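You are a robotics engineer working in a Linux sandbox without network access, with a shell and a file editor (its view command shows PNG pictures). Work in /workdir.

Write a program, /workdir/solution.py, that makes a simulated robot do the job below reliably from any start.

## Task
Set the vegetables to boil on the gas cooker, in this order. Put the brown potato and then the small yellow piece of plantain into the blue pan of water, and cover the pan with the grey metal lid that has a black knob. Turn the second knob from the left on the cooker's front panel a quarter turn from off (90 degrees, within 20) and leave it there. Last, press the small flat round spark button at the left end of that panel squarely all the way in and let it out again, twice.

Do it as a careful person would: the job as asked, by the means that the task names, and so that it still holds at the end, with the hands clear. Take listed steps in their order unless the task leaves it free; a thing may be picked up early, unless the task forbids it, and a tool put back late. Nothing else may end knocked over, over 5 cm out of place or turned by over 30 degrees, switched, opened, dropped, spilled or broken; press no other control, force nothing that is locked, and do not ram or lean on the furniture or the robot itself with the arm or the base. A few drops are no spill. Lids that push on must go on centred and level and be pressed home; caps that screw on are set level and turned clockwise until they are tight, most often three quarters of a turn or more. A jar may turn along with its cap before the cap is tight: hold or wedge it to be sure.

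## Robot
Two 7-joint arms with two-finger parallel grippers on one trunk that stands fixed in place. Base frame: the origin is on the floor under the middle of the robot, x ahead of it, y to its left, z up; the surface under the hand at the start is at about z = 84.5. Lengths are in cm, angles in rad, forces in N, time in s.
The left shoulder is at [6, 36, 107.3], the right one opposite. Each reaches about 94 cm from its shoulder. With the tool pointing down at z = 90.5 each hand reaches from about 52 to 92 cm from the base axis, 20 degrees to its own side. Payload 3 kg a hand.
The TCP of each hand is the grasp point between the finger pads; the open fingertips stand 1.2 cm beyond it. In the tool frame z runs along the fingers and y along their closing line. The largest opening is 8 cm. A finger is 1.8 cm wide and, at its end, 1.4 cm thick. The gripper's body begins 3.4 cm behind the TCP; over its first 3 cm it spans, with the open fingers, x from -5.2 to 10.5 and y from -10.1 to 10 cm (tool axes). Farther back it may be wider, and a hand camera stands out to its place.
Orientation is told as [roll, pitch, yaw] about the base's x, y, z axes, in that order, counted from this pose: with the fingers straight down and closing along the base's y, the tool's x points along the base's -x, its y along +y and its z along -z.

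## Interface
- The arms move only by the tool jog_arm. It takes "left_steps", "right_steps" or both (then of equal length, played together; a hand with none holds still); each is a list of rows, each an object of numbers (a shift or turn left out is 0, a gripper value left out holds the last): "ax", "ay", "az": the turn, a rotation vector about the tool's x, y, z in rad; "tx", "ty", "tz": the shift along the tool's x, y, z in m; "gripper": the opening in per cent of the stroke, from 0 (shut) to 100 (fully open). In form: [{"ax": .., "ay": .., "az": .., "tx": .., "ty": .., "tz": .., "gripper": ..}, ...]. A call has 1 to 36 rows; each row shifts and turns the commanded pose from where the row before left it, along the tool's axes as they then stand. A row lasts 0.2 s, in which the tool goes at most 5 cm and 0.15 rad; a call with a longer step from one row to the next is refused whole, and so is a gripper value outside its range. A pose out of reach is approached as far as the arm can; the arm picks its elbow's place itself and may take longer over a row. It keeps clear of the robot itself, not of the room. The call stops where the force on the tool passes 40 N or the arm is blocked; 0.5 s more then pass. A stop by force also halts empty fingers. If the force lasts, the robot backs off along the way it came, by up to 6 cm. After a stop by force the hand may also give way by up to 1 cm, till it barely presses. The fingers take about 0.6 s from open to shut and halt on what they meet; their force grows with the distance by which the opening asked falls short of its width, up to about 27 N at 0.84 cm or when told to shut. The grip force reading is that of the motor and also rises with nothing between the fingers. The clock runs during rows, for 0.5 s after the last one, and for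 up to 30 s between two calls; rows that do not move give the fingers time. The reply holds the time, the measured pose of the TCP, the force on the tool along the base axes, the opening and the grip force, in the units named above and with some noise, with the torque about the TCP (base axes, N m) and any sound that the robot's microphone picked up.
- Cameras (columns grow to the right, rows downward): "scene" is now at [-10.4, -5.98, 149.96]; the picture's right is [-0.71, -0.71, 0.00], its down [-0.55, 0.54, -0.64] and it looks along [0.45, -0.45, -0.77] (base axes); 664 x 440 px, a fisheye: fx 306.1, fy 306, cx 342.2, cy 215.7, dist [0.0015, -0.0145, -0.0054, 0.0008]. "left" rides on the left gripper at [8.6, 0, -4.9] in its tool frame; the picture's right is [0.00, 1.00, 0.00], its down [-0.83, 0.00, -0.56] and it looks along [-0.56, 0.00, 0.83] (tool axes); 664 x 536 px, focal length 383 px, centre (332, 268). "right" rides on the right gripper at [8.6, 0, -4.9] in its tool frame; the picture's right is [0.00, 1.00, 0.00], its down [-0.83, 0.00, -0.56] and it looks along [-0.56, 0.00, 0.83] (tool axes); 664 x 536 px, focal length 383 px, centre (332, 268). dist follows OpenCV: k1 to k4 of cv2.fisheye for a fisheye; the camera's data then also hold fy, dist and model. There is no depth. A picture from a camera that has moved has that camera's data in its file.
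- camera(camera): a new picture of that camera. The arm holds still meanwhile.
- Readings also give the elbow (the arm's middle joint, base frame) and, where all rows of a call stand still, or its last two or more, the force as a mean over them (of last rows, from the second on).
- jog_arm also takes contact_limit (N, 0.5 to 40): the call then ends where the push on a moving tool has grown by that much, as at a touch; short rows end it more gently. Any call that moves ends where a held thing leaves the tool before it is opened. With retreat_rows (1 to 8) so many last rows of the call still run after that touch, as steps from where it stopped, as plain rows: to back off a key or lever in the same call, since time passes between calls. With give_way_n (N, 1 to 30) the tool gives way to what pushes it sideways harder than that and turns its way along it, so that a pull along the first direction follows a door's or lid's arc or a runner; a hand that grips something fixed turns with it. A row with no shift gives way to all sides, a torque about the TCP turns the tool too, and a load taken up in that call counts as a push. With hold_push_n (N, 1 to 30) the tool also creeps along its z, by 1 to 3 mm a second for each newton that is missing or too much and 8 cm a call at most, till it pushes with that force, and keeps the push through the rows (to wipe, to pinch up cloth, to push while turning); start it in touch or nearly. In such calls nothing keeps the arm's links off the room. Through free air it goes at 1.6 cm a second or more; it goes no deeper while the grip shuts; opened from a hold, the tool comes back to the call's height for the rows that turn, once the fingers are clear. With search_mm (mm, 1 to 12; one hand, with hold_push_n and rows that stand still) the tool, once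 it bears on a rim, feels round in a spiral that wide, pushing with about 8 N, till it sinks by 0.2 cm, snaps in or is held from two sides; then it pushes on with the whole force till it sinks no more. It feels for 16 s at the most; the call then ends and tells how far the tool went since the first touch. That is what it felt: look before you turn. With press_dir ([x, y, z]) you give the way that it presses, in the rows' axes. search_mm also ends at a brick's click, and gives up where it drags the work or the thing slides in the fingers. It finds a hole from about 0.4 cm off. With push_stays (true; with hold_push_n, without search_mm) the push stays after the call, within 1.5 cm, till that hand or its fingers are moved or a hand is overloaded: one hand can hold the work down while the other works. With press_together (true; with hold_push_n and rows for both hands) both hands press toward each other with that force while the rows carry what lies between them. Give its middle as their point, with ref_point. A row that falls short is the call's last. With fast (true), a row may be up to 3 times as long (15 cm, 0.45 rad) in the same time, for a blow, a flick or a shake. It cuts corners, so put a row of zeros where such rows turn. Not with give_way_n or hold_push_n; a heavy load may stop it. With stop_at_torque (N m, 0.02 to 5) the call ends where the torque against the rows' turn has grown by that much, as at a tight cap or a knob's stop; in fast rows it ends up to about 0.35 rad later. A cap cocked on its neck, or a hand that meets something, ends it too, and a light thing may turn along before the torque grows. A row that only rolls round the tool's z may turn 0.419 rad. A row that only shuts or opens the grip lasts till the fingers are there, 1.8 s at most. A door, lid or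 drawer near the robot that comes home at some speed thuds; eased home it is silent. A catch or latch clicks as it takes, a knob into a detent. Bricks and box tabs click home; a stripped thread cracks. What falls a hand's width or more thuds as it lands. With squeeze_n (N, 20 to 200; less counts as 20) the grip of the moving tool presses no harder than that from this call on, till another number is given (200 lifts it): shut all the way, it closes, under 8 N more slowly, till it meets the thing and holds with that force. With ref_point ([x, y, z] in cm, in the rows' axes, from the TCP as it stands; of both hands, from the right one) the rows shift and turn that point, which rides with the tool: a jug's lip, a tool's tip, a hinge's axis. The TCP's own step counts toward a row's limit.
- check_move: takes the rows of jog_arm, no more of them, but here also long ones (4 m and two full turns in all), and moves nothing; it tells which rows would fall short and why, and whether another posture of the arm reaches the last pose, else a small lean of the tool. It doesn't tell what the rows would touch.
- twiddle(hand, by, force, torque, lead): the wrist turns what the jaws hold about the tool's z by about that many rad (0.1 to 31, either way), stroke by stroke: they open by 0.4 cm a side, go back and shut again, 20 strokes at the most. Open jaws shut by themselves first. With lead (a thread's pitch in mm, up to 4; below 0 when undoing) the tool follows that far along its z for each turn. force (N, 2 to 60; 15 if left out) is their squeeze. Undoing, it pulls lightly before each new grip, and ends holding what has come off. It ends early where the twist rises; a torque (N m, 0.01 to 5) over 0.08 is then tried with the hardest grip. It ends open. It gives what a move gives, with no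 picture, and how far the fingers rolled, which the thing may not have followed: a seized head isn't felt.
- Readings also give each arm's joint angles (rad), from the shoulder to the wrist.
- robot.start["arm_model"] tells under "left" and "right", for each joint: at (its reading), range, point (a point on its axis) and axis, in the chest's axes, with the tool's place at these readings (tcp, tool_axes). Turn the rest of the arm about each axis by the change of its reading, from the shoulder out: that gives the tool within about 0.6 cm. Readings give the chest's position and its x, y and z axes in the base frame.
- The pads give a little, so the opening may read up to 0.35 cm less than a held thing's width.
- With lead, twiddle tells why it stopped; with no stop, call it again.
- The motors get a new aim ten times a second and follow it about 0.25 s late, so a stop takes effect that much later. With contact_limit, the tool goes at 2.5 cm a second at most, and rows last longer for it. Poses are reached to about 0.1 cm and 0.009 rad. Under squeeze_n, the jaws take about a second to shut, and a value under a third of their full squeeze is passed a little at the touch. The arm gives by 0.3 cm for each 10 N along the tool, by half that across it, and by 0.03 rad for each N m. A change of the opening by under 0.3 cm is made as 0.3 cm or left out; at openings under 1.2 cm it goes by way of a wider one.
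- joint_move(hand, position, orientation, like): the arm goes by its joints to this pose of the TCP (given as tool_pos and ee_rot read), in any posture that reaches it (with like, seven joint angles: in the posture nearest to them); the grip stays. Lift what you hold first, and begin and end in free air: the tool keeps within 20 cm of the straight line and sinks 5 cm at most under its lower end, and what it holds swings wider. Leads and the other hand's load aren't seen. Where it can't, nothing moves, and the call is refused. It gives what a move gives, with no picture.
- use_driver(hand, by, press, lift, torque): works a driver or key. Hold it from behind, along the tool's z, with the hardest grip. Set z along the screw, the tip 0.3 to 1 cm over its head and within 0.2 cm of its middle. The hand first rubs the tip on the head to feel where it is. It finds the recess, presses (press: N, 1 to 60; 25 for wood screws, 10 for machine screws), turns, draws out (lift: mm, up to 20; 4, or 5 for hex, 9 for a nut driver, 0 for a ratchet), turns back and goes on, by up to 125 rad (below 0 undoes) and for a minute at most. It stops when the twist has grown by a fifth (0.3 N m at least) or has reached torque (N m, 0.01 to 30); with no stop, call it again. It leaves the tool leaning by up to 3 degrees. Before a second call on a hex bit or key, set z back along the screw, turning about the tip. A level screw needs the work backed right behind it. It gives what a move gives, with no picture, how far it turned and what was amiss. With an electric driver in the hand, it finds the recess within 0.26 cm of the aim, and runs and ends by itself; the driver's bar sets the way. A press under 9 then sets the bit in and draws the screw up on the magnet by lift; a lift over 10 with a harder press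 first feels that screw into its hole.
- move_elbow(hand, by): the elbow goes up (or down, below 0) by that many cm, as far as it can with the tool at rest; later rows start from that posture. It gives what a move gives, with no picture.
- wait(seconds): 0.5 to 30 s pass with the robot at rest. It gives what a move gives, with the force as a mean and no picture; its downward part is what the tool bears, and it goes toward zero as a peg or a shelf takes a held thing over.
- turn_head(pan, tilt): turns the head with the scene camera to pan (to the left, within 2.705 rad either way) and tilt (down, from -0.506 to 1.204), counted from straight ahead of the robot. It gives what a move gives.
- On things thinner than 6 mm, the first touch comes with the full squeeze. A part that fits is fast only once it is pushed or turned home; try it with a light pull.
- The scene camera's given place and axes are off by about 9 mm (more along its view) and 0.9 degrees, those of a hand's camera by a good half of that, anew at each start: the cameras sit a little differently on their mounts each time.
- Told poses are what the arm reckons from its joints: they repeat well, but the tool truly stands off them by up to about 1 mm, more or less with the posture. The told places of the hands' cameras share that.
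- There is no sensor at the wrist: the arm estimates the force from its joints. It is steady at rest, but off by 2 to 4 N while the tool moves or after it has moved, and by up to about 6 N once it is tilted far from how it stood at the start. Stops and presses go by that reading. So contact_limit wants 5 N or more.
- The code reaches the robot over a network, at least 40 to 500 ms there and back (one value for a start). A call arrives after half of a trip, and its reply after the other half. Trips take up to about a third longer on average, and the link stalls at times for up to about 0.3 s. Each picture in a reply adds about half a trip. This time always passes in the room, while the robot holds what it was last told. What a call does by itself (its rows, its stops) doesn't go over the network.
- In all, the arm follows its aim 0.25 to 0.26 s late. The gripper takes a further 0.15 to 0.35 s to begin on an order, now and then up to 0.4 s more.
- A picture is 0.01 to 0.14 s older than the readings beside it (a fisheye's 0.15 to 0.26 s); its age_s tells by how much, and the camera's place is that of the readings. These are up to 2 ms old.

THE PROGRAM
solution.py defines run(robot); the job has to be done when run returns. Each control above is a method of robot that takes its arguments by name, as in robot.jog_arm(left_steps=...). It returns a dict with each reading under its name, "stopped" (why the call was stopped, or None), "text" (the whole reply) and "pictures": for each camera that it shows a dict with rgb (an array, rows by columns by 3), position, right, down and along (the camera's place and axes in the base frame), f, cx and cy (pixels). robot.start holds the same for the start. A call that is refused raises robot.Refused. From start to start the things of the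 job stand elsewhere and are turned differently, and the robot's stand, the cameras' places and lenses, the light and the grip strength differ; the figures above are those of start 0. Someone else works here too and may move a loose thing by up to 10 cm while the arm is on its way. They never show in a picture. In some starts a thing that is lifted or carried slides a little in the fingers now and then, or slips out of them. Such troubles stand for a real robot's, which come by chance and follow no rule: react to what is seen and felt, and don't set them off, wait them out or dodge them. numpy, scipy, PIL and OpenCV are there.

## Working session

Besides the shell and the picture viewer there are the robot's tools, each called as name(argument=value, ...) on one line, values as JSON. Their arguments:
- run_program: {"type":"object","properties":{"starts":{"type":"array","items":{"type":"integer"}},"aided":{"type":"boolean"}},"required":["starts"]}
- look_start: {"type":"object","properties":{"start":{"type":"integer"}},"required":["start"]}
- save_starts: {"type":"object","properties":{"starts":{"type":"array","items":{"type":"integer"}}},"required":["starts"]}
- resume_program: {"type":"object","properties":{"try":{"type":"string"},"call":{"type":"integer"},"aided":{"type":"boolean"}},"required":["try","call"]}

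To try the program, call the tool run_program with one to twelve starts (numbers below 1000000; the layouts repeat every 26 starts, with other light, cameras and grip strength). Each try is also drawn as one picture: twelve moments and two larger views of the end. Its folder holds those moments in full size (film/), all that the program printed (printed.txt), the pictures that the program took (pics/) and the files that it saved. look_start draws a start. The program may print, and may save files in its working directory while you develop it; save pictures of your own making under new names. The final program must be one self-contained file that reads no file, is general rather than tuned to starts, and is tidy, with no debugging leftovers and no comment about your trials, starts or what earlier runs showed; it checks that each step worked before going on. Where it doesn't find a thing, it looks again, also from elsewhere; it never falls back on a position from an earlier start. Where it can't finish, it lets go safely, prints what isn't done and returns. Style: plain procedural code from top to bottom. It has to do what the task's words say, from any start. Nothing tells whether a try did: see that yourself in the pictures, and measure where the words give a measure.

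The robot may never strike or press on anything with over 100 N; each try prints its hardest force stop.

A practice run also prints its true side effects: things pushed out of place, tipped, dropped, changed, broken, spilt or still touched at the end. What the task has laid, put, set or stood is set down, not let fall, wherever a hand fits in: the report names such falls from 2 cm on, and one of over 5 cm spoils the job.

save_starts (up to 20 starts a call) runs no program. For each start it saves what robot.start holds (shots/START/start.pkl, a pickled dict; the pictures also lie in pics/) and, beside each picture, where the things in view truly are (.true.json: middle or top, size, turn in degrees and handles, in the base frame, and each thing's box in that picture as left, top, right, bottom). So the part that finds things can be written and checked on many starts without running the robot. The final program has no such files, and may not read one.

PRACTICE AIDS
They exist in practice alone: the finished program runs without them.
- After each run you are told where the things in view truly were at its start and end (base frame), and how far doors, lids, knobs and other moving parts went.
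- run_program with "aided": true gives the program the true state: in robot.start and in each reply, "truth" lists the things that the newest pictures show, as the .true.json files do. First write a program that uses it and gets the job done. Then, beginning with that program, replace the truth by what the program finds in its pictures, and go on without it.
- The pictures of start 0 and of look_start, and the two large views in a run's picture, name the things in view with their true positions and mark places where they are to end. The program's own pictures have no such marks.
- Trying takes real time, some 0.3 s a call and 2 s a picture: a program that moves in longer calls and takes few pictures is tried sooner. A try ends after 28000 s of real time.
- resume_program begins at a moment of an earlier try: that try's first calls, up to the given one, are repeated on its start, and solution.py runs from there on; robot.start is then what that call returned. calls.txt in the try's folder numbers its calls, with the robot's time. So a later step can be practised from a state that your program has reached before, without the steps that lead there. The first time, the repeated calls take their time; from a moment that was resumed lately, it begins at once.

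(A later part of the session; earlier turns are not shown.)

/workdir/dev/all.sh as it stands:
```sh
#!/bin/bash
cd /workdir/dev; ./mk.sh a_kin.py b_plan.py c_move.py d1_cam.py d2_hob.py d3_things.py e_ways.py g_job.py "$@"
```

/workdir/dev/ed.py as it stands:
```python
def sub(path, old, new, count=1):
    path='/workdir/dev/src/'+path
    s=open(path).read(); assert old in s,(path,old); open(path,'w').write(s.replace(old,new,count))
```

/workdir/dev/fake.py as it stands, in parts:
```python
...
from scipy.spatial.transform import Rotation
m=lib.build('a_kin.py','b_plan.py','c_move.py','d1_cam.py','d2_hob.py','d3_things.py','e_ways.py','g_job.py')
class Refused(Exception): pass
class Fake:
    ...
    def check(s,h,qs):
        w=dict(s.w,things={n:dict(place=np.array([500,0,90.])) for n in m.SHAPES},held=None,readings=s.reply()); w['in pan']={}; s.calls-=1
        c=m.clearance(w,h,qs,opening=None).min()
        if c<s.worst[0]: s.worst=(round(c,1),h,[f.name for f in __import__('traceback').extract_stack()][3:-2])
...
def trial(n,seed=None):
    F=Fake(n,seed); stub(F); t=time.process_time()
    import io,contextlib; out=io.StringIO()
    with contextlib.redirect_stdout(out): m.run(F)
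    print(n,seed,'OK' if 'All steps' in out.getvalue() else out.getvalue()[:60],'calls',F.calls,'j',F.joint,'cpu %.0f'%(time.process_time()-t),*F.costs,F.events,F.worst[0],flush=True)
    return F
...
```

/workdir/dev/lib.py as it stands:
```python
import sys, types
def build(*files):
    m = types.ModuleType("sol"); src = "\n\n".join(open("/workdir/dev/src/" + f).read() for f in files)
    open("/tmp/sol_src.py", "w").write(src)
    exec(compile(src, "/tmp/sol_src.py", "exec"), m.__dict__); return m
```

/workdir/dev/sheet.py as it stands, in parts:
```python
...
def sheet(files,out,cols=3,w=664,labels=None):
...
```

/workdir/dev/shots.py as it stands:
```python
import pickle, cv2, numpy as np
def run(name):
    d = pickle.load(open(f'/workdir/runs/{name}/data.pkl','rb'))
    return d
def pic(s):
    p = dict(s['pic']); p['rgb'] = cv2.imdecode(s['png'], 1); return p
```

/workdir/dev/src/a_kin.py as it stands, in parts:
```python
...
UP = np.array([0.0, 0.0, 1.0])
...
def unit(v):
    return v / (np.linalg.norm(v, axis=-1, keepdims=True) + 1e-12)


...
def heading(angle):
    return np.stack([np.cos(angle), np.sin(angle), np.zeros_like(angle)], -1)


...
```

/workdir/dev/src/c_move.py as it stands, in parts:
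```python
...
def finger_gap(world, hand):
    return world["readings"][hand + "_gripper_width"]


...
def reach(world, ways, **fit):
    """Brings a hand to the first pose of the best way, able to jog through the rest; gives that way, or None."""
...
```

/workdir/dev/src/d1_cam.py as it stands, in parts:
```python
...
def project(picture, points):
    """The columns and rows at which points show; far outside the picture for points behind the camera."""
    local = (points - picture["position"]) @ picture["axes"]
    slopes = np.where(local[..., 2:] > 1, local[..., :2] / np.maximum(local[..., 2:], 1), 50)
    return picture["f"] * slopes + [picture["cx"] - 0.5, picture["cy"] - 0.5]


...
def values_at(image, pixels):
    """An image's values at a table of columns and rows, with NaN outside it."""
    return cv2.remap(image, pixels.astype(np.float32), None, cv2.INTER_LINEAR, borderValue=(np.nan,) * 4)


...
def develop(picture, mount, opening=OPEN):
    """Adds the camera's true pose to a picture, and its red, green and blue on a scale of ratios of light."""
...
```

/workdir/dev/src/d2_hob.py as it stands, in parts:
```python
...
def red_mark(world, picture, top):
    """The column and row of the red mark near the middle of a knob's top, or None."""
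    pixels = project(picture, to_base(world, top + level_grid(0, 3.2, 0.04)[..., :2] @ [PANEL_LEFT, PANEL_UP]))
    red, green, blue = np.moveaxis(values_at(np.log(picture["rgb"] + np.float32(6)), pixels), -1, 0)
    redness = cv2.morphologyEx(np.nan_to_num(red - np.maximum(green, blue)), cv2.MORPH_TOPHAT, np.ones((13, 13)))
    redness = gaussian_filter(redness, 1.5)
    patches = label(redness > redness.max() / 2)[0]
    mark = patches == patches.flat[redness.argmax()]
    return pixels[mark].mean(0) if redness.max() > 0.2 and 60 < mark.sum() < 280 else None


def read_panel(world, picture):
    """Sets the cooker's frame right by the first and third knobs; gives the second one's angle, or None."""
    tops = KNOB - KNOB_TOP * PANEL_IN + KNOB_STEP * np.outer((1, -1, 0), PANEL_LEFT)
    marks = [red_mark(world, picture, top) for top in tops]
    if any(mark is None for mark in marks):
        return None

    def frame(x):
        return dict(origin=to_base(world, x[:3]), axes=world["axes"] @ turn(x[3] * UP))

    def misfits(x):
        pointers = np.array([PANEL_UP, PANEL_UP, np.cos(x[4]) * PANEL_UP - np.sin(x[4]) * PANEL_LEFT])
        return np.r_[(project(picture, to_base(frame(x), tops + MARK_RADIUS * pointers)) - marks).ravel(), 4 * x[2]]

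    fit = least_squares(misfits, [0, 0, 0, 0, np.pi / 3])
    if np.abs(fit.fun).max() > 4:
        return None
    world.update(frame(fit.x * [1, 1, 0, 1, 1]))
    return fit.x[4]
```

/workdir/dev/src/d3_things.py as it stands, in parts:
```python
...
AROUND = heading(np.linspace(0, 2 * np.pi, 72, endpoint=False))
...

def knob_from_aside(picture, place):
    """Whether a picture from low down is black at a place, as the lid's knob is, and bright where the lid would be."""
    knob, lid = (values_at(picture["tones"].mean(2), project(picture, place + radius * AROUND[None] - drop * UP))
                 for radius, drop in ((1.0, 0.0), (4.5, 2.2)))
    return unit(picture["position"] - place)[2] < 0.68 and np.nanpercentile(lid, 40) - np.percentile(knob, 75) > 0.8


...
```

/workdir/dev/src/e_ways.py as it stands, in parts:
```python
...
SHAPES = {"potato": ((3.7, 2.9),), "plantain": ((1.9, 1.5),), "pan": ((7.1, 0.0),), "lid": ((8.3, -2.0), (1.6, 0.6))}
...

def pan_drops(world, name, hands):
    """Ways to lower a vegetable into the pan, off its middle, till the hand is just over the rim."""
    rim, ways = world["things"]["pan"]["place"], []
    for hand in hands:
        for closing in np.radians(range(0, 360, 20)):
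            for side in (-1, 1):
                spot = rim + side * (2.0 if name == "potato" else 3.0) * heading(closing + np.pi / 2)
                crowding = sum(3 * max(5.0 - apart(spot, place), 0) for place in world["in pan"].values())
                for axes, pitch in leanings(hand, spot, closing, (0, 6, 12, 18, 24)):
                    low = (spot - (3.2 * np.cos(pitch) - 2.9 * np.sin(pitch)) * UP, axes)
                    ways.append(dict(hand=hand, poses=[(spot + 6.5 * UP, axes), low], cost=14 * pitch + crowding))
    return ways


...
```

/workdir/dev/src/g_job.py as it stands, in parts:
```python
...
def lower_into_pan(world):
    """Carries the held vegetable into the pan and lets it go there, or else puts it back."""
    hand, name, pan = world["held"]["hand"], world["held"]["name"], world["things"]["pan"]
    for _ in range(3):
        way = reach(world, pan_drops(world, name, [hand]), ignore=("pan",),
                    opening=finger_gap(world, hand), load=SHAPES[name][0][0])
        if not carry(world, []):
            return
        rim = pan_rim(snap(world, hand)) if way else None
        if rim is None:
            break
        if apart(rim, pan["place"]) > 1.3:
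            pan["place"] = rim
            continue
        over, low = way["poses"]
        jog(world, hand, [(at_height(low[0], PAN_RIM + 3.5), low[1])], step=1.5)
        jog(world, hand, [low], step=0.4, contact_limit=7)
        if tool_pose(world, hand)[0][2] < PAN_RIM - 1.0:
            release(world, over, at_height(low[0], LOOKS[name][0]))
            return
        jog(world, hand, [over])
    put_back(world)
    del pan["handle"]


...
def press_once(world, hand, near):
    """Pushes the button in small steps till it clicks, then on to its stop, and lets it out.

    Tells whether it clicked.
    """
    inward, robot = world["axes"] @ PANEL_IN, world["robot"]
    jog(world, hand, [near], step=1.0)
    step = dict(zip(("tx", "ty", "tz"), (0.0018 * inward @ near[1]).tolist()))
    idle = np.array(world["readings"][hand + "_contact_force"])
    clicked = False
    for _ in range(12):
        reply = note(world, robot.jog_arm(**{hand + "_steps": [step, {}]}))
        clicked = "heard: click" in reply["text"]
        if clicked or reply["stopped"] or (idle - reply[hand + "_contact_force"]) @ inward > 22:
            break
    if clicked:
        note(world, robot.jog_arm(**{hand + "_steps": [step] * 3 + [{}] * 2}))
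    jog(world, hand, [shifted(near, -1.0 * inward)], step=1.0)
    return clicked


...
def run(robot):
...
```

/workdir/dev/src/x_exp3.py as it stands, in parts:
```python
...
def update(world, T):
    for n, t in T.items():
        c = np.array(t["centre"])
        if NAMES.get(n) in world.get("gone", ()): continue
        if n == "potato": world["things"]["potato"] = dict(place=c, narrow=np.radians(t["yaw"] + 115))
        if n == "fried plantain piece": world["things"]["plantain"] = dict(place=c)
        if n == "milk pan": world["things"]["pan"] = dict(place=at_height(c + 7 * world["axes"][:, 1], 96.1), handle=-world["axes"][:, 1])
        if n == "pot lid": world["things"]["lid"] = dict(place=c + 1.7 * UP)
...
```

```bash
cd /workdir/dev; python - <<'E'
from ed import sub
sub('d3_things.py','''def knob_from_aside(picture, place):
    """Whether a picture from low down is black at a place, as the lid's knob is, and bright where the lid would be."""
    knob, lid = (values_at(picture["tones"].mean(2), project(picture, place + radius * AROUND[None] - drop * UP))
                 for radius, drop in ((1.0, 0.0), (4.5, 2.2)))
    return unit(picture["position"] - place)[2] < 0.68 and np.nanpercentile(lid, 40) - np.percentile(knob, 75) > 0.8
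''','''def lid_knob_shows(picture, place):
    """Whether a picture is black at a place, as the lid's knob is, and brighter where the lid would be."""
    knob, lid = (values_at(picture["tones"].mean(2), project(picture, place + radius * AROUND[None] - drop * UP))
                 for radius, drop in ((1.0, 0.0), (4.5, 2.2)))
    return np.nanpercentile(lid, 70) - np.percentile(knob, 75) > 1.0
''')
sub('g_job.py','knob_from_aside(picture, place)','lid_knob_shows(picture, place)')
sub('g_job.py','[step] * 3 + [{}] * 2','[step, {}] * 3 + [{}]')
sub('g_job.py','''    hand, name, pan = world["held"]["hand"], world["held"]["name"], world["things"]["pan"]
    for _ in range(3):
        way = reach(world, pan_drops(world, name, [hand]), ignore=("pan",),
                    opening=finger_gap(world, hand), load=SHAPES[name][0][0])
''','''    held, pan = world["held"], world["things"]["pan"]
    hand, name, hang = held["hand"], held["name"], np.linalg.norm(held["grip"][0] - held["place"])
    for _ in range(3):
        way = reach(world, pan_drops(world, name, [hand], hang if name == "potato" else 0.0), ignore=("pan",),
                    opening=finger_gap(world, hand), load=SHAPES[name][0][0] + hang)
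''')
sub('e_ways.py','''def pan_drops(world, name, hands):
    """Ways to lower a vegetable into the pan, off its middle, till the hand is just over the rim."""
''','''def pan_drops(world, name, hands, hang=0.0):
    """Ways to lower a vegetable into the pan, off its middle, till the hand is just over the rim.

    Hang is how far beyond the grasp point the vegetable's middle is.
    """
''')
sub('e_ways.py','''                    ways.append(dict(hand=hand, poses=[(spot + 6.5 * UP, axes), low], cost=14 * pitch + crowding))''',
'''                    over = (spot + (6.5 + hang) * UP, axes)
                    ways.append(dict(hand=hand, poses=[over, low], cost=14 * pitch + crowding))''')
E
python - <<'E'
import sys, glob, os, numpy as np
sys.path.insert(0,'/workdir/dev'); os.chdir('/workdir/dev')
import shots
src="\n\n".join(open('src/'+f).read() for f in "a_kin.py b_plan.py c_move.py d1_cam.py d2_hob.py d3_things.py e_ways.py g_job.py".split())
S={}; exec(src,S); globals().update(S)
rng=np.random.default_rng(0); T=[];F=[]
for d in sorted(glob.glob('/workdir/runs/029_*')+glob.glob('/workdir/runs/076_*')+glob.glob('/workdir/runs/124_*')):
  D=shots.run(os.path.basename(d))
  for i,s in enumerate(D['shots']):
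    if 'move_lid>take>still' in s['tag']:
        h=s['hand']; p=develop(shots.pic(s),np.median(s['state']['mounts'][h],axis=0),s['r'][h+'_gripper_width']); place=s['state']['things']['lid']['place']
        def c(place):
            knob, lid = (values_at(p["tones"].mean(2), project(p, place + radius * AROUND[None] - drop * UP)) for radius, drop in ((1.0, 0.0), (4.5, 2.2)))
            return np.nanpercentile(lid, 70) - np.percentile(knob, 75)
        T.append(c(place))
        F.append([np.mean([c(place+r*heading(a))>1 for a in np.linspace(0,6.28,24)]) for r in (0.5,1,1.5,2,3,5,8)])
print(np.round(sorted(T),2)[:12]); print(np.round(np.mean(F,0),3))
E
grep -n "knob_from_aside" *.py src/*.py; cat fake.py
```

```text
[1.41 1.42 1.44 1.46 1.47 1.52 1.72 1.73 1.74 1.74 1.82 1.83]
[1.    0.495 0.122 0.048 0.013 0.035 0.116]
"""Kinematic stand-in for testing the planner and the job logic with stubbed vision."""
import lib, geo, numpy as np, sys, time, pickle
from scipy.spatial.transform import Rotation
m=lib.build('a_kin.py','b_plan.py','c_move.py','d1_cam.py','d2_hob.py','d3_things.py','e_ways.py','g_job.py')
class Refused(Exception): pass
class Fake:
    Refused=Refused
    def __init__(s,n,seed=None):
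        st,T,(o,R)=geo.load(n); s.w=dict(origin=o,axes=R)
        s.q={h:np.array(st[h+'_joint angles']) for h in m.HANDS}; s.gap={h:8.0 for h in m.HANDS}
        L={k:m.to_cooker(s.w,np.array(T[v]['centre'])) for k,v in (('potato','potato'),('plantain','fried plantain piece')) if v in T}
        s.closing=np.radians(T['potato']['yaw']+97) if 'potato' in T else 0.3
        rng=np.random.default_rng(seed or 0)
        if seed or len(L)<2:
            while True:
                L={'potato':np.array([rng.uniform(4,39),rng.uniform(30,44),91.2]),'plantain':np.array([rng.uniform(3,39),rng.uniform(29,45),89.9])}
                if m.apart(*L.values())>8: break
            s.closing=rng.uniform(0,6.28)
        if seed:
            s.w['origin']=o+np.r_[rng.uniform(-1.5,1.5,2),0]; s.w['axes']=R@m.turn(m.UP*rng.uniform(-.03,.03))
        L['pan']=np.array([18.5,6.3,96.1]); L['lid']=np.array([26,-17.3,91.7])
        s.things={k:m.to_base(s.w,v) for k,v in L.items()}; s.local=L
        s.held=None; s.knob=0; s.clicks=0; s.calls=0; s.events=[]; s.down=False; s.onknob=None; s.worst=(99,None); s.joint=0
        s.start=s.reply()
    def pose(s,h): o,a=m.link_frames(h,s.q[h]); return o[0,7],a[0,7]
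    def reply(s,stopped=None,text=''):
        r=dict(stopped=stopped,text=text); s.calls+=1
        for h in m.HANDS:
            p,a=s.pose(h); r[h+'_tool_pos']=p.tolist(); r[h+'_ee_rot']=Rotation.from_matrix(a@m.TOOL_DOWN).as_euler('xyz').tolist()
            r[h+'_joint angles']=s.q[h].tolist(); r[h+'_gripper_width']=s.gap[h]; r[h+'_grip_force']=7.0 if s.held else 0; r[h+'_contact_force']=[0,0,0]
        return r
    def check(s,h,qs):
        w=dict(s.w,things={n:dict(place=np.array([500,0,90.])) for n in m.SHAPES},held=None,readings=s.reply()); w['in pan']={}; s.calls-=1
        c=m.clearance(w,h,qs,opening=None).min()
        if c<s.worst[0]: s.worst=(round(c,1),h,[f.name for f in __import__('traceback').extract_stack()][3:-2])
    def joint_move(s,hand,position,orientation,like):
        like=np.array(like); qs=np.linspace(s.q[hand],like,12); s.joint+=1
        g=(m.arm_distance(m.arm_balls(hand,qs)[0],m.OTHER[hand],s.q[m.OTHER[hand]])-m.RADII).min()
        if g<0: s.events.append('refused'); raise Refused('no way')
        s.check(hand,qs); s.q[hand]=like; s.carry(hand); return s.reply()
    def carry(s,h):
        if s.held and s.held[0]==h: s.things[s.held[1]]=s.pose(h)[0]+s.held[2]
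    def wait(s,seconds): return s.reply()
    def jog_arm(s,left_steps=None,right_steps=None,**k):
        h='left' if left_steps else 'right'; p,a=s.pose(h); text=''; qs=[s.q[h]]; stop=None
        for row in left_steps or right_steps:
            if 'gripper' in row:
                want=row['gripper']*8/100
                if want<s.gap[h] and not s.held:
                    for n,w in m.WIDTH.items():
                        if np.linalg.norm(s.things[n]-p)<2 and want<w: s.held=(h,n,s.things[n]-p); want=w
                    if np.linalg.norm(m.to_cooker(s.w,p)-m.KNOB)<3 and want<1: s.onknob=a; want=1.0
                elif s.held and s.held[0]==h and want>s.gap[h]:
                    n=s.held[1]; s.held=None
                    if n!='lid': s.things[n][2]=m.LOOKS[n][0]
                elif s.onknob is not None and want>s.gap[h]:
                    s.knob+=m.turn_between(s.onknob,a)@(s.w['axes']@m.PANEL_IN); s.onknob=None
                s.gap[h]=want; continue
            p=p+a@np.array([row.get(x,0) for x in ('tx','ty','tz')])*100; a=a@m.turn([row.get(x,0) for x in ('ax','ay','az')])
            s.q[h]=np.clip(m.follow(h,s.q[h][None],[(p,a),(p,a)])[0][-1,0],m.LOW,m.HIGH); qs.append(s.q[h]); s.carry(h)
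            if s.held and s.held[1]=='lid' and m.apart(s.things['lid'],s.things['pan'])<1 and s.things['lid'][2]<100.3: stop='contact'; break
            d=m.to_cooker(s.w,p+1.2*a[:,2])-m.BUTTON; down=np.linalg.norm(d)<1.5 and d@m.PANEL_IN>0.13
            if down and not s.down: s.clicks+=1; text='heard: click'
            s.down=down
        s.check(h,np.array(qs)); return s.reply(stop,text)
def stub(F):
    def cam(h): p,a=F.pose(h); return dict(position=p+a@m.CAMERA_PLACE,axes=a@m.CAMERA_AXES,f=383,cx=332,cy=268,hand=h)
    def shows(pic,x): c=m.project(pic,x); return 20<c[0]<640 and 20<c[1]<510
    m.snap=lambda w,h: cam(h); m.first_pictures=lambda w: (cam(h) for h in m.HANDS)
    m.find_hob=lambda p:(0.25,F.w['origin'],F.w['axes'])
    m.glimpse=lambda w,p,n,z=None: F.things[n].copy() if shows(p,F.things[n]) else None
    m.pan_rim=lambda p: F.things['pan'].copy() if shows(p,F.things['pan']) or m.apart(p['position'],F.things['pan'])<14 else None
    m.pan_handle=lambda ps,rim: -F.w['axes'][:,1]
    m.sight=lambda w,p,n,near: dict(place=F.things[n].copy(),outline=1,eye=p['position']) if shows(p,F.things[n]) else None
    m.measure=lambda n,ss: dict(place=F.things[n].copy(),closing=F.closing if n=='potato' else None)
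    m.plantain_in_hand=lambda w,h: bool(F.held); m.read_panel=lambda w,p: F.knob
    if not hasattr(m,'plain_reach'): m.plain_reach=m.reach
    def reach(w,ways,**fit):
        r=m.plain_reach(w,ways,**fit); who=[f.name for f in __import__('traceback').extract_stack()][-5:-1]
        if r is None: F.events.append('None:'+'>'.join(who[-3:]))
        elif who[-1] in ('take','lower_into_pan','turn_knob','press_button'): F.costs.append(f"{who[-1][:4]}{r['hand'][0]}{r['total']:.0f}")
        return r
    m.reach=reach; F.costs=[]
def trial(n,seed=None):
    F=Fake(n,seed); stub(F); t=time.process_time()
    import io,contextlib; out=io.StringIO()
    with contextlib.redirect_stdout(out): m.run(F)
    print(n,seed,'OK' if 'All steps' in out.getvalue() else out.getvalue()[:60],'calls',F.calls,'j',F.joint,'cpu %.0f'%(time.process_time()-t),*F.costs,F.events,F.worst[0],flush=True)
    return F
if __name__=='__main__':
    for a in sys.argv[1:]:
        n,_,seed=a.partition(':'); trial(int(n),int(seed) if seed else None)
```

```bash
cd /workdir/dev; python - <<'E'
from ed import sub
sub('d3_things.py','''def lid_knob_shows(picture, place):
    """Whether a picture is black at a place, as the lid's knob is, and brighter where the lid would be."""''','''def knob_from_aside(picture, place):
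    """Whether a picture from low down is black at a place, as the lid's knob is, and brighter round it."""''')
sub('d3_things.py','''    return np.nanpercentile(lid, 70) - np.percentile(knob, 75) > 1.0''','''    return unit(picture["position"] - place)[2] < 0.7 and np.nanpercentile(lid, 70) - np.percentile(knob, 75) > 1.0''')
sub('g_job.py','lid_knob_shows(picture, place)','knob_from_aside(picture, place)')
E
sed -i 's/    m.plantain_in_hand=lambda/    m.knob_from_aside=lambda p,x: False; m.plantain_in_hand=lambda/' fake.py
(timeout 500 python fake.py 13 16 4 > /tmp/f1.txt 2>&1 &  timeout 500 python fake.py 9 12 21 > /tmp/f2.txt 2>&1; wait); cat /tmp/f1.txt /tmp/f2.txt; ./all.sh z_debug.py
```

```text
13 None OK calls 131 j 26 cpu 13 taker19 taker3 lower1 taker1 lower1 taker5 turnr2 presr3 [] 1.1
16 None OK calls 140 j 52 cpu 11 takel13 lowel6 taker9 lower5 taker2 turnr2 presr1 [] 2.3
4 None OK calls 137 j 48 cpu 11 takel6 lowel4 taker2 lower1 taker2 turnl1 presl0 [] -2.0
9 None OK calls 138 j 51 cpu 12 takel6 lowel5 taker3 lower1 taker2 turnl1 presl0 [] 2.1
12 None OK calls 141 j 53 cpu 11 taker1 lower1 takel9 lowel7 taker2 turnl1 presl0 [] -1.5
21 None OK calls 149 j 62 cpu 13 takel2 lowel1 takel4 lowel4 taker2 turnl1 presl0 [] 0.3
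```

```bash
cd /workdir/dev; python - <<'E'
import fake
for n in (4,12,21):
    F=fake.trial(n); print(F.worst)
    G=fake.Fake(n); G.check('left',G.q['left'][None]); G.check('right',G.q['right'][None]); print('start',G.worst[:2])
E
```

```text
4 None OK calls 137 j 48 cpu 11 takel6 lowel4 taker2 lower1 taker2 turnl1 presl0 [] -2.0
(np.float64(-2.0), 'left', ['survey', 'search', 'reach', 'reach', 'park', 'travel'])
start (np.float64(-2.0), 'left')
12 None OK calls 141 j 53 cpu 11 taker1 lower1 takel9 lowel7 taker2 turnl1 presl0 [] -1.5
(np.float64(-1.5), 'left', ['put_in_pan', 'view_pan', 'look_round', 'reach_view', 'reach', 'reach', 'park', 'travel'])
start (np.float64(-1.5), 'left')
21 None OK calls 149 j 62 cpu 13 takel2 lowel1 takel4 lowel4 taker2 turnl1 presl0 [] 0.3
(np.float64(0.3), 'left', ['put_in_pan', 'view_pan', 'look_round', 'reach_view', 'reach', 'reach', 'park', 'travel'])
start (np.float64(0.3), 'left')
```

run_program(starts=[229,230,231,232,233,252])

```text
start 229: the program ran to its end; ended at 305 s after 174 calls; force stops 0; side effects: none; picture: runs/125_start229/film.png
truly, at the start (base frame, cm): potato middle [90.0, 20.4, 91.2], turned 155.0 degrees; milk pan middle [72.0, -14.4, 91.9], turned -90.0 degrees; fried plantain piece middle [76.8, 29.9, 89.9], turned -91.0 degrees; pot lid middle [79.5, -31.0, 89.9], turned -90.0 degrees; front left ring knob middle [53.5, -13.7, 79.8], turned to 0.0 degrees (shut 0.0, open 150.0); spark button middle [54.3, 1.6, 79.6], slid to -0.0 (shut 0.0, open 0.3); burner cap middle [72.0, -31.0, 86.3], turned -90.0 degrees
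truly, at the end (base frame, cm): milk pan middle [72.0, -14.3, 91.9], turned -90.0 degrees; pot lid middle [72.0, -7.2, 98.4], turned -91.0 degrees; front left ring knob middle [53.5, -13.7, 79.8], turned to 89.7 degrees (shut 0.0, open 150.0); spark button middle [54.3, 1.6, 79.6], slid to -0.0 (shut 0.0, open 0.3)
truly, parts that move: front left ring knob turns from 0 (shut) to 150 (open) degrees: 0 at the start, 0 to 89.7 on the way, 89.7 at the end; spark button slides from 0 (shut) to 3 (open) mm: -0 at the start, -0 to 3 on the way, -0 at the end; back left ring knob turns from 0 (shut) to 150 (open) degrees: 0 at the start, 0 to 0 on the way, 0 at the end; front right ring knob turns from 0 (shut) to 150 (open) degrees: 0 at the start, 0 to 0 on the way, 0 at the end; back right ring knob turns from 0 (shut) to 150 (open) degrees: 0 at the start, 0 to 0 on the way, 0 at the end; oven knob turns from 0 (shut) to 190 (open) degrees: 0 at the start, 0 to 0 on the way, 0 at the end; hot tap turns from 0 (shut) to 120 (open) degrees: 0 at the start, 0 to 0 on the way, 0 at the end; tap spout turns from -50 (shut) to 50 (open) degrees: -42 at the start, -42 to -42 on the way, -42 at the end
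All steps are done.

start 230: the program ran to its end; ended at 289 s after 202 calls; force stops 0; side effects: none; picture: runs/125_start230/film.png
truly, at the start (base frame, cm): potato middle [89.3, 34.6, 91.2], turned 108.0 degrees; milk pan middle [72.0, -4.4, 91.9], turned -90.0 degrees; fried plantain piece middle [69.1, 28.1, 89.9], turned 139.0 degrees; pot lid middle [79.5, -21.0, 89.9], turned -90.0 degrees; front left ring knob middle [53.5, -3.7, 79.8], turned to 0.0 degrees (shut 0.0, open 150.0); spark button middle [54.3, 11.6, 79.6], slid to -0.0 (shut 0.0, open 0.3); burner cap middle [72.0, -21.0, 86.3], turned -90.0 degrees; pan support middle [83.5, -21.0, 86.1], turned -90.0 degrees; back right ring knob middle [53.5, -19.7, 79.8], turned to 0.0 degrees (shut 0.0, open 150.0); front right ring knob middle [53.5, -11.7, 79.8], turned to 0.0 degrees (shut 0.0, open 150.0); oven knob middle [53.5, -28.2, 79.8], turned to 0.0 degrees (shut 0.0, open 190.0)
truly, at the end (base frame, cm): milk pan middle [72.0, -4.4, 91.9], turned -90.0 degrees; pot lid middle [71.9, 2.7, 98.4], turned -86.0 degrees; front left ring knob middle [53.5, -3.7, 79.8], turned to 90.4 degrees (shut 0.0, open 150.0); spark button middle [54.3, 11.6, 79.6], slid to -0.0 (shut 0.0, open 0.3); oven knob middle [53.5, -28.2, 79.8], turned to 0.0 degrees (shut 0.0, open 190.0); back right ring knob middle [53.5, -19.7, 79.8], turned to 0.0 degrees (shut 0.0, open 150.0)
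truly, parts that move: front left ring knob turns from 0 (shut) to 150 (open) degrees: 0 at the start, 0 to 90.4 on the way, 90.4 at the end; spark button slides from 0 (shut) to 3 (open) mm: -0 at the start, -0 to 3 on the way, -0 at the end; back right ring knob turns from 0 (shut) to 150 (open) degrees: 0 at the start, 0 to 0 on the way, 0 at the end; front right ring knob turns from 0 (shut) to 150 (open) degrees: 0 at the start, 0 to 0 on the way, 0 at the end; oven knob turns from 0 (shut) to 190 (open) degrees: 0 at the start, 0 to 0 on the way, 0 at the end; back left ring knob turns from 0 (shut) to 150 (open) degrees: 0 at the start, 0 to 0 on the way, 0 at the end; tap spout turns from -50 (shut) to 50 (open) degrees: -42 at the start, -42 to -42 on the way, -42 at the end; hot tap turns from 0 (shut) to 120 (open) degrees: 0 at the start, 0 to 0 on the way, 0 at the end
All steps are done.

start 231: the program ran to its end; ended at 398 s after 199 calls; force stops 0; side effects: none; picture: runs/125_start231/film.png
truly, at the start (base frame, cm): potato middle [71.8, 18.5, 91.2], turned -70.0 degrees; milk pan middle [72.0, -14.4, 91.9], turned -90.0 degrees; fried plantain piece middle [80.3, 14.5, 89.9], turned -16.0 degrees; pot lid middle [79.5, -31.0, 89.9], turned -90.0 degrees; front left ring knob middle [53.5, -13.7, 79.8], turned to 0.0 degrees (shut 0.0, open 150.0); spark button middle [54.3, 1.6, 79.6], slid to -0.0 (shut 0.0, open 0.3); burner cap middle [72.0, -31.0, 86.3], turned -90.0 degrees; front right ring knob middle [53.5, -21.7, 79.8], turned to 0.0 degrees (shut 0.0, open 150.0); back right ring knob middle [53.5, -29.7, 79.8], turned to 0.0 degrees (shut 0.0, open 150.0); oven knob middle [53.5, -38.2, 79.8], turned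 to 0.0 degrees (shut 0.0, open 190.0); back left ring knob middle [53.5, -5.7, 79.8], turned to 0.0 degrees (shut 0.0, open 150.0); pan support middle [83.5, -31.0, 86.1], turned -90.0 degrees
truly, at the end (base frame, cm): milk pan middle [72.0, -14.4, 91.9], turned -90.0 degrees; pot lid middle [72.1, -7.4, 98.4], turned -90.0 degrees; front left ring knob middle [53.5, -13.7, 79.8], turned to 89.8 degrees (shut 0.0, open 150.0); spark button middle [54.3, 1.6, 79.6], slid to -0.0 (shut 0.0, open 0.3)
truly, parts that move: front left ring knob turns from 0 (shut) to 150 (open) degrees: 0 at the start, 0 to 89.8 on the way, 89.8 at the end; spark button slides from 0 (shut) to 3 (open) mm: -0 at the start, -0 to 3 on the way, -0 at the end; front right ring knob turns from 0 (shut) to 150 (open) degrees: 0 at the start, 0 to 0 on the way, 0 at the end; back right ring knob turns from 0 (shut) to 150 (open) degrees: 0 at the start, 0 to 0 on the way, 0 at the end; oven knob turns from 0 (shut) to 190 (open) degrees: 0 at the start, 0 to 0 on the way, 0 at the end; back left ring knob turns from 0 (shut) to 150 (open) degrees: 0 at the start, 0 to 0 on the way, 0 at the end; oven door turns from 0 (shut) to 88 (open) degrees: -0 at the start, -0 to -0 on the way, -0 at the end; hot tap turns from 0 (shut) to 120 (open) degrees: 0 at the start, 0 to 0 on the way, 0 at the end
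All steps are done.

start 232: the program ran to its end; ended at 378 s after 195 calls; force stops 0; side effects: none; picture: runs/125_start232/film.png
truly, at the start (base frame, cm): potato middle [60.6, 31.4, 91.2], turned -29.0 degrees; milk pan middle [72.0, -14.4, 91.9], turned -90.0 degrees; fried plantain piece middle [79.2, 25.9, 89.9], turned -28.0 degrees; pot lid middle [79.5, -31.0, 89.9], turned -90.0 degrees; front left ring knob middle [53.5, -13.7, 79.8], turned to 0.0 degrees (shut 0.0, open 150.0); spark button middle [54.3, 1.6, 79.6], slid to -0.0 (shut 0.0, open 0.3); burner cap middle [72.0, -31.0, 86.3], turned -90.0 degrees; back right ring knob middle [53.5, -29.7, 79.8], turned to 0.0 degrees (shut 0.0, open 150.0); front right ring knob middle [53.5, -21.7, 79.8], turned to 0.0 degrees (shut 0.0, open 150.0); oven knob middle [53.5, -38.2, 79.8], turned to 0.0 degrees (shut 0.0, open 190.0)
truly, at the end (base frame, cm): milk pan middle [72.0, -14.4, 91.9], turned -90.0 degrees; pot lid middle [72.0, -7.5, 98.4], turned -91.0 degrees; front left ring knob middle [53.5, -13.7, 79.8], turned to 90.0 degrees (shut 0.0, open 150.0); spark button middle [54.3, 1.6, 79.6], slid to -0.0 (shut 0.0, open 0.3)
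truly, parts that move: front left ring knob turns from 0 (shut) to 150 (open) degrees: 0 at the start, 0 to 90 on the way, 90 at the end; spark button slides from 0 (shut) to 3 (open) mm: -0 at the start, -0 to 3 on the way, -0 at the end; back right ring knob turns from 0 (shut) to 150 (open) degrees: 0 at the start, 0 to 0 on the way, 0 at the end; front right ring knob turns from 0 (shut) to 150 (open) degrees: 0 at the start, 0 to 0 on the way, 0 at the end; oven knob turns from 0 (shut) to 190 (open) degrees: 0 at the start, 0 to 0 on the way, 0 at the end; back left ring knob turns from 0 (shut) to 150 (open) degrees: 0 at the start, 0 to 0 on the way, 0 at the end; oven door turns from 0 (shut) to 88 (open) degrees: -0 at the start, -0 to -0 on the way, -0 at the end; coffee maker lid turns from 0 (shut) to 82 (open) degrees: 8.8 at the start, 8.8 to 8.8 on the way, 8.8 at the end
All steps are done.

start 233: the program ran to its end; ended at 287 s after 163 calls; force stops 0; side effects: none; picture: runs/125_start233/film.png
truly, at the start (base frame, cm): potato middle [82.1, 28.5, 91.2], turned 95.0 degrees; milk pan middle [77.0, -4.4, 91.9], turned -90.0 degrees; fried plantain piece middle [64.9, 36.4, 89.9], turned -49.0 degrees; pot lid middle [84.5, -21.0, 89.9], turned -90.0 degrees; front left ring knob middle [58.5, -3.7, 79.8], turned to 0.0 degrees (shut 0.0, open 150.0); spark button middle [59.3, 11.6, 79.6], slid to -0.0 (shut 0.0, open 0.3); burner cap middle [77.0, -21.0, 86.3], turned -90.0 degrees; back right ring knob middle [58.5, -19.7, 79.8], turned to 0.0 degrees (shut 0.0, open 150.0); front right ring knob middle [58.5, -11.7, 79.8], turned to 0.0 degrees (shut 0.0, open 150.0); oven knob middle [58.5, -28.2, 79.8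], turned to 0.0 degrees (shut 0.0, open 190.0)
truly, at the end (base frame, cm): milk pan middle [77.0, -4.4, 91.9], turned -90.0 degrees; pot lid middle [76.7, 2.8, 98.4], turned -91.0 degrees; front left ring knob middle [58.5, -3.7, 79.8], turned to 90.1 degrees (shut 0.0, open 150.0); spark button middle [59.3, 11.6, 79.6], slid to -0.0 (shut 0.0, open 0.3); oven knob middle [58.5, -28.2, 79.8], turned to 0.0 degrees (shut 0.0, open 190.0); back right ring knob middle [58.5, -19.7, 79.8], turned to 0.0 degrees (shut 0.0, open 150.0)
truly, parts that move: front left ring knob turns from 0 (shut) to 150 (open) degrees: 0 at the start, 0 to 90.1 on the way, 90.1 at the end; spark button slides from 0 (shut) to 3 (open) mm: -0 at the start, -0 to 3 on the way, -0 at the end; back right ring knob turns from 0 (shut) to 150 (open) degrees: 0 at the start, 0 to 0 on the way, 0 at the end; front right ring knob turns from 0 (shut) to 150 (open) degrees: 0 at the start, 0 to 0 on the way, 0 at the end; oven knob turns from 0 (shut) to 190 (open) degrees: 0 at the start, 0 to 0 on the way, 0 at the end; back left ring knob turns from 0 (shut) to 150 (open) degrees: 0 at the start, 0 to 0 on the way, 0 at the end; oven door turns from 0 (shut) to 88 (open) degrees: -0 at the start, -0 to -0 on the way, -0 at the end; sink cupboard right door turns from 0 (shut) to 105 (open) degrees: 0 at the start, 0 to 0 on the way, 0 at the end
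All steps are done.

start 252: the program ran to its end; ended at 265 s after 172 calls; force stops 0; side effects: none; picture: runs/125_start252/film.png
truly, at the start (base frame, cm): potato middle [78.1, 25.1, 91.2], turned -21.0 degrees; milk pan middle [72.0, -14.4, 91.9], turned -90.0 degrees; fried plantain piece middle [67.5, 26.8, 89.9], turned -64.0 degrees; pot lid middle [79.5, -31.0, 89.9], turned -90.0 degrees; front left ring knob middle [53.5, -13.7, 79.8], turned to 0.0 degrees (shut 0.0, open 150.0); spark button middle [54.3, 1.6, 79.6], slid to -0.0 (shut 0.0, open 0.3); burner cap middle [72.0, -31.0, 86.3], turned -90.0 degrees; back right ring knob middle [53.5, -29.7, 79.8], turned to 0.0 degrees (shut 0.0, open 150.0); front right ring knob middle [53.5, -21.7, 79.8], turned to 0.0 degrees (shut 0.0, open 150.0); oven knob middle [53.5, -38.2, 79.8], turned to 0.0 degrees (shut 0.0, open 190.0); pan support middle [83.5, -31.0, 86.1], turned -90.0 degrees
truly, at the end (base frame, cm): milk pan middle [72.0, -14.3, 91.9], turned -90.0 degrees; pot lid middle [72.3, -7.2, 98.4], turned -91.0 degrees; front left ring knob middle [53.5, -13.7, 79.8], turned to 89.8 degrees (shut 0.0, open 150.0); spark button middle [54.3, 1.6, 79.6], slid to -0.0 (shut 0.0, open 0.3)
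truly, parts that move: front left ring knob turns from 0 (shut) to 150 (open) degrees: 0 at the start, 0 to 89.8 on the way, 89.8 at the end; spark button slides from 0 (shut) to 3 (open) mm: -0 at the start, -0 to 3 on the way, -0 at the end; back right ring knob turns from 0 (shut) to 150 (open) degrees: 0 at the start, 0 to 0 on the way, 0 at the end; front right ring knob turns from 0 (shut) to 150 (open) degrees: 0 at the start, 0 to 0 on the way, 0 at the end; oven knob turns from 0 (shut) to 190 (open) degrees: 0 at the start, 0 to 0 on the way, 0 at the end; back left ring knob turns from 0 (shut) to 150 (open) degrees: 0 at the start, 0 to 0 on the way, 0 at the end; oven door turns from 0 (shut) to 88 (open) degrees: -0 at the start, -0 to -0 on the way, -0 at the end; sink cupboard right door turns from 0 (shut) to 105 (open) degrees: 0 at the start, 0 to 0 on the way, 0 at the end
All steps are done.
```

```bash
cd /workdir/dev; cat ev.sh; ./ev.sh 125 170 40
```

```text
#!/bin/bash
# unusual events of a run
for d in /workdir/runs/$1_start*; do L=$d/log.txt; echo "== $(basename $d) joint $(grep -c ' joint ' $L) pics $(grep -c ' pic ' $L) measures $(grep -c '= measure' $L) takes $(grep -c 'take>set_fingers.*w [0-9.]* 2\|close_gently \[' $L) $(tail -1 $d/printed.txt | cut -c1-80)"; grep "STOP\|REFUSED\|thud\|reach -> None\|measure.* -> None\|sight.* -> None\|read_panel -> None\|-> False\|search>" $L | grep -v "move_lid>carry>jog.*as much as was asked\| joint .*search>" | sed 's/the commanded pose is now.*//; s/stopped in //' | cut -c1-${2:-210} | head -${3:-12}; done
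== 125_start229 joint 52 pics 34 measures 4 takes 1 All steps are done.
== 125_start230 joint 64 pics 43 measures 5 takes 1 All steps are done.
8 pic 0 left survey>survey>search>snap
12 pic 1 left survey>survey>search>snap
   = still_there left plantain -> False cpu 0.1
   = read_panel -> None cpu 0.0
== 125_start231 joint 76 pics 35 measures 4 takes 1 All steps are done.
== 125_start232 joint 78 pics 34 measures 4 takes 1 All steps are done.
== 125_start233 joint 45 pics 34 measures 4 takes 3 All steps are done.
== 125_start252 joint 52 pics 35 measures 4 takes 1 All steps are done.
12 pic 0 left survey>survey>search>snap
```

View /workdir/runs/125_start231/film.png

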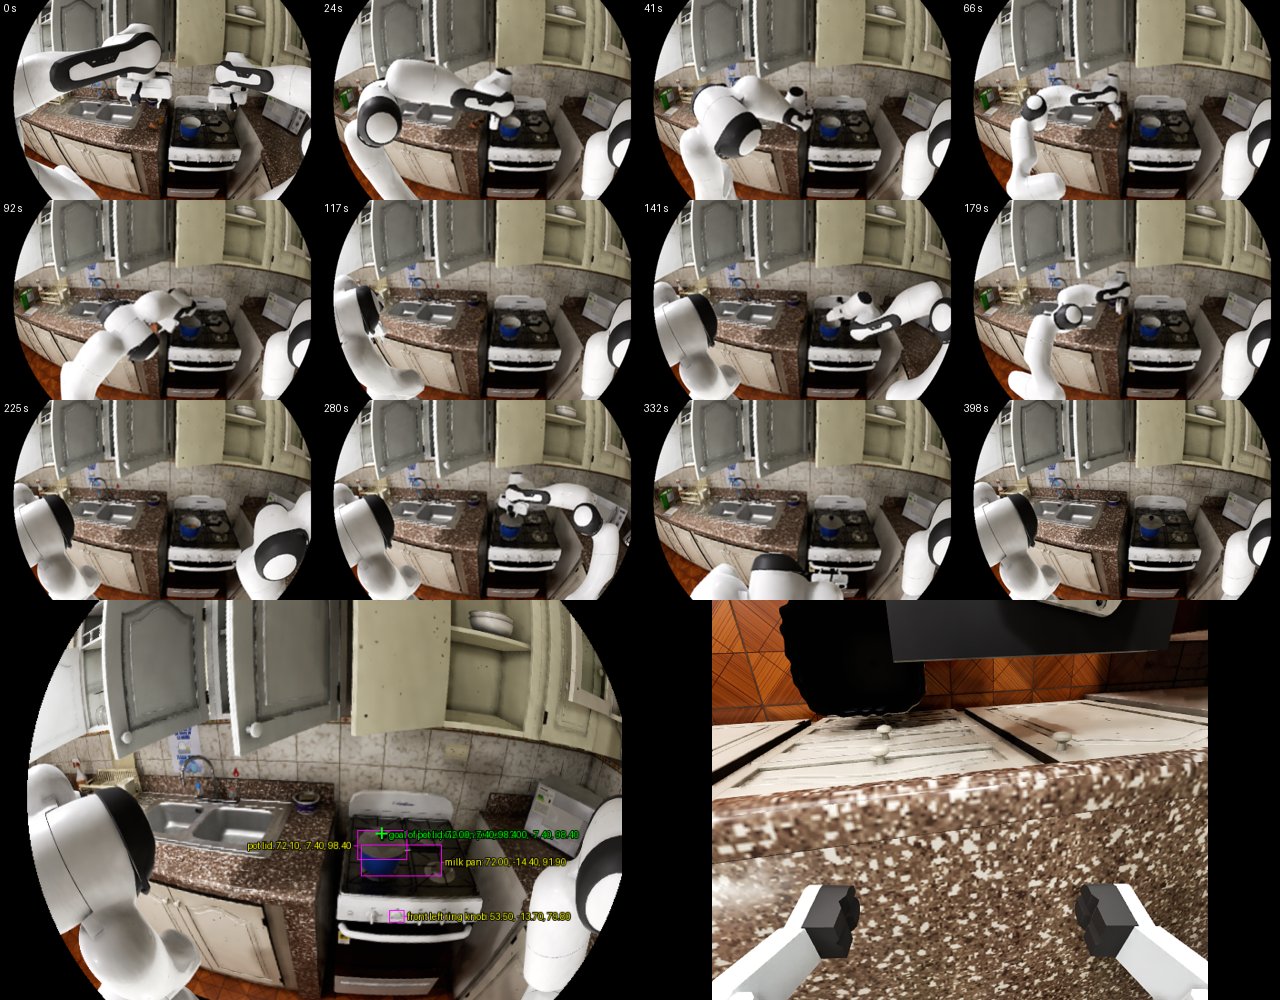

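```bash
cd /workdir/dev; cat > w8.py <<'E'
import shots, sheet, sys, glob, os
ims=[];T=[]
for d in sorted(glob.glob(f'/workdir/runs/{sys.argv[1]}_*')):
    D=shots.run(os.path.basename(d)); s=[s for s in D['shots'] if 'view_pan' in s['tag']][-1]
    ims.append(shots.pic(s)['rgb'][...,::-1].copy()); T.append(os.path.basename(d))
sheet.sheet(ims,'/workdir/view/a.png',3 if len(ims)<7 else 4,420 if len(ims)<7 else 320,T)
E
python w8.py 125; cp /workdir/view/a.png /workdir/view/b.png; grep -B3 -A6 "read_panel -> None" /workdir/runs/125_start230/log.txt | cut -c1-200; grep -B8 -A3 "plantain -> False" /workdir/runs/125_start230/log.txt | cut -c1-200
```

```text
166 t239 jog_a l view_panel>reach_view>reach>jog [-12.5, 6.0, 83.1] w 8.0 0.0 F [-0.6, -4.2, 0.9] 
   = reach -> {'hand': 'left', 'cost': 1.83, 'total': 2.73} cpu 0.1
167 pic 40 left turn_knob>view_panel>snap
   = read_panel -> None cpu 0.0
168 t240 jog_a l view_panel>reach_view>reach>jog [-12.4, 3.1, 83.2] w 8.0 0.1 F [-2.9, -2.0, 0.5] 
   = reach -> {'hand': 'left', 'cost': 1.83, 'total': 1.91} cpu 0.0
169 pic 41 left turn_knob>view_panel>snap
   = read_panel -> 0.01 cpu 0.0
170 t242 joint l reach>travel [-3.9, 0.0, 80.8] w 8.0 0.1 F [-1.6, -2.0, 0.2] 
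   = reach -> {'hand': 'left', 'cost': 0.0, 'total': 0.66} cpu 0.1
   = glimpse plantain -> [15.7, 31.85, 90.09] cpu 0.0
   = sight plantain -> {'place': [15.82, 32.04, 90.09]} cpu 0.1
   = still_there left plantain -> True cpu 0.1
69 t100 jog_a l take>set_fingers [15.9, 31.9, 100.0] w 6.0 0.1 F [-0.4, -1.7, -0.2] 
70 t101 jog_a l take>jog [15.8, 32.0, 96.0] w 6.0 0.1 F [-0.2, -0.7, 0.0] 
71 pic 18 left put_in_pan>take>still_there>snap
   = glimpse plantain -> [17.96, 36.81, 90.09] cpu 0.0
   = sight plantain -> {'place': [18.12, 37.2, 90.09]} cpu 0.1
   = still_there left plantain -> False cpu 0.1
72 t102 jog_a l take>release>set_fingers [15.8, 32.1, 96.0] w 7.0 0.0 F [-0.9, -0.7, 0.0] 
73 t103 jog_a l take>release>jog [15.9, 32.0, 100.1] w 7.0 0.1 F [-0.4, -0.2, -1.4] 
74 t104 jog_a l take>release>set_fingers [15.9, 32.0, 100.0] w 8.0 0.1 F [-1.0, -0.4, -0.9] 
```

View /workdir/view/b.png

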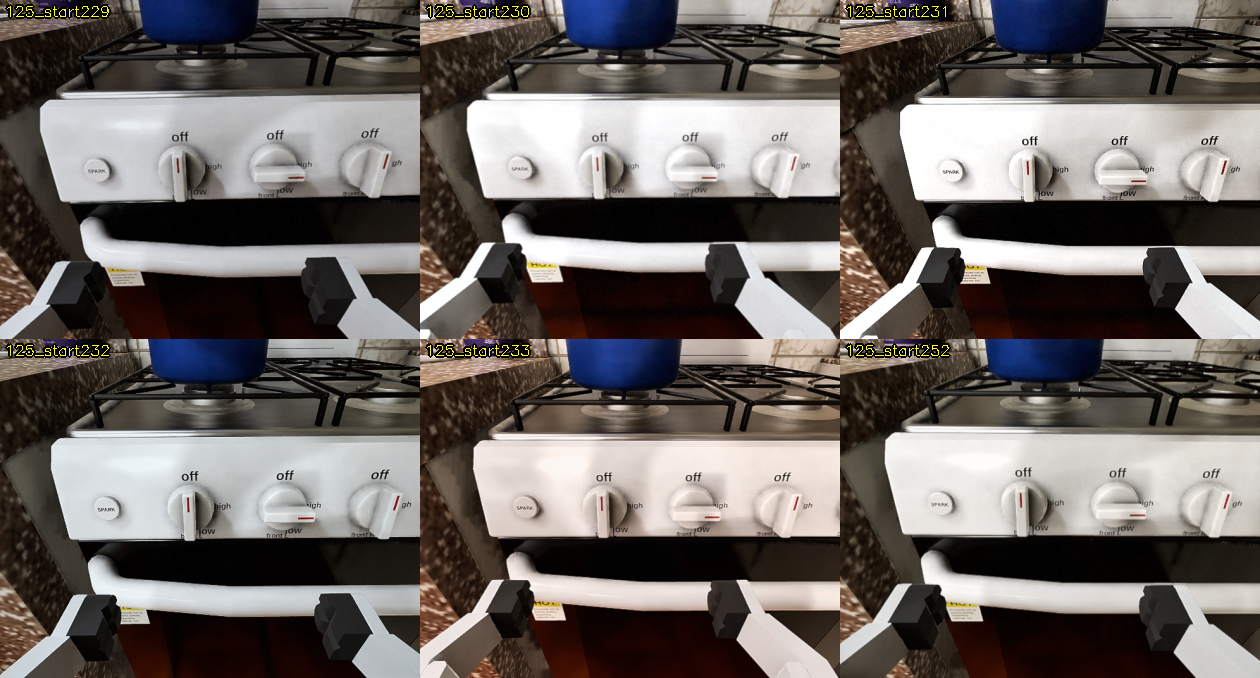

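```bash
cd /workdir/dev; sed -i "s/'view_pan' in/'view_pan>' in/" w8.py; python w8.py 125; cat > w9.py <<'E'
import sys, glob, os, numpy as np, shots
src="\n\n".join(open('src/'+f).read() for f in "a_kin.py b_plan.py c_move.py d1_cam.py d2_hob.py d3_things.py e_ways.py g_job.py".split())
src=src.replace("    return pixels[mark].mean(0) if","    LOG.append('%.2f/%d'%(redness.max(),mark.sum()))\n    return pixels[mark].mean(0) if").replace("    if np.abs(fit.fun).max() > 4:","    LOG.append('res %.1f x %s'%(np.abs(fit.fun).max(),fit.x.round(2)))\n    if np.abs(fit.fun).max() > 4:")
S={'LOG':[]}; exec(src,S)
for d in sorted(sum((glob.glob(f'/workdir/runs/{a}_*') for a in sys.argv[1:]),[])):
    D=shots.run(os.path.basename(d))
    for i,s in enumerate(D['shots']):
        if 'view_panel' in s['tag']:
            h=s['hand']; p=S['develop'](shots.pic(s),np.median(s['state']['mounts'][h],axis=0),s['r'][h+'_gripper_width']); S['LOG'].clear()
            a=S['read_panel'](dict(s['state']),p); print(os.path.basename(d),i,a and round(np.degrees(a)),*S['LOG'])
E
python w9.py 124 125
```

```text
124_start221 58 0 1.30/116 1.28/139 1.32/114 res 0.6 x [-0.15 -0.18 -0.14 -0.    0.  ]
124_start221 59 91 1.16/116 1.27/128 1.01/133 res 0.5 x [ 0.04 -0.01 -0.12 -0.    1.59]
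124_start222 43 2 0.96/117 0.91/116 0.94/134 res 0.3 x [-0.78  0.25  0.08 -0.01  0.03]
124_start222 44 91 0.88/115 0.89/112 0.81/112 res 0.6 x [ 0.02  0.01  0.04 -0.    1.59]
124_start223 32 1 0.73/108 0.77/129 0.77/110 res 0.3 x [-0.05  0.01  0.08 -0.    0.01]
124_start223 33 92 0.77/105 0.79/127 0.60/136 res 0.6 x [ 0.04 -0.02  0.12 -0.    1.61]
124_start225 32 2 0.62/127 0.72/132 0.68/124 res 0.4 x [-0.64  0.11  0.1  -0.01  0.03]
124_start225 33 91 0.61/122 0.67/108 0.56/133 res 0.5 x [0.   0.01 0.08 0.   1.6 ]
124_start228 34 -2 0.42/135 0.54/126 0.51/117 res 0.8 x [-0.09  0.02  0.2   0.   -0.03]
124_start228 35 90 0.43/127 0.53/123 0.40/135 res 0.7 x [0.01 0.03 0.17 0.   1.57]
125_start229 32 0 0.82/114 0.89/115 0.88/119 res 1.1 x [-0.21 -0.07  0.27  0.    0.01]
125_start229 33 90 0.86/109 0.91/108 0.77/112 res 1.2 x [0.02 0.05 0.29 0.   1.58]
125_start230 40 None 0.46/108 0.46/118 0.45/83 res 25.9 x [-0.9  -0.26  0.15  0.07  2.33]
125_start230 41 1 0.44/134 0.47/122 0.48/112 res 0.5 x [ 0.24  0.19  0.13 -0.01  0.01]
125_start230 42 91 0.48/114 0.47/137 0.45/145 res 0.6 x [-0.   -0.03  0.14  0.    1.59]
125_start231 33 -1 1.11/108 1.33/133 1.37/121 res 0.4 x [ 0.04 -0.18 -0.09 -0.01 -0.03]
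125_start231 34 91 1.27/105 1.34/132 0.85/139 res 0.2 x [ 0.   -0.05 -0.04  0.    1.58]
125_start232 32 1 0.99/111 1.20/130 1.19/123 res 0.4 x [ 0.39  0.09  0.1  -0.01  0.02]
125_start232 33 90 1.12/124 1.18/135 1.00/114 res 0.4 x [-0.03 -0.02  0.1   0.    1.57]
125_start233 32 1 0.73/118 0.80/114 0.76/115 res 0.4 x [-0.03 -0.    0.09 -0.01  0.02]
125_start233 33 92 0.68/131 0.76/116 0.65/122 res 0.4 x [ 0.02 -0.04  0.1  -0.    1.6 ]
125_start252 33 2 0.75/109 0.77/106 0.81/100 res 0.2 x [ 0.38  0.14  0.05 -0.01  0.03]
125_start252 34 90 0.85/117 0.86/111 0.53/137 res 0.6 x [-0.02  0.02  0.02  0.    1.58]
```

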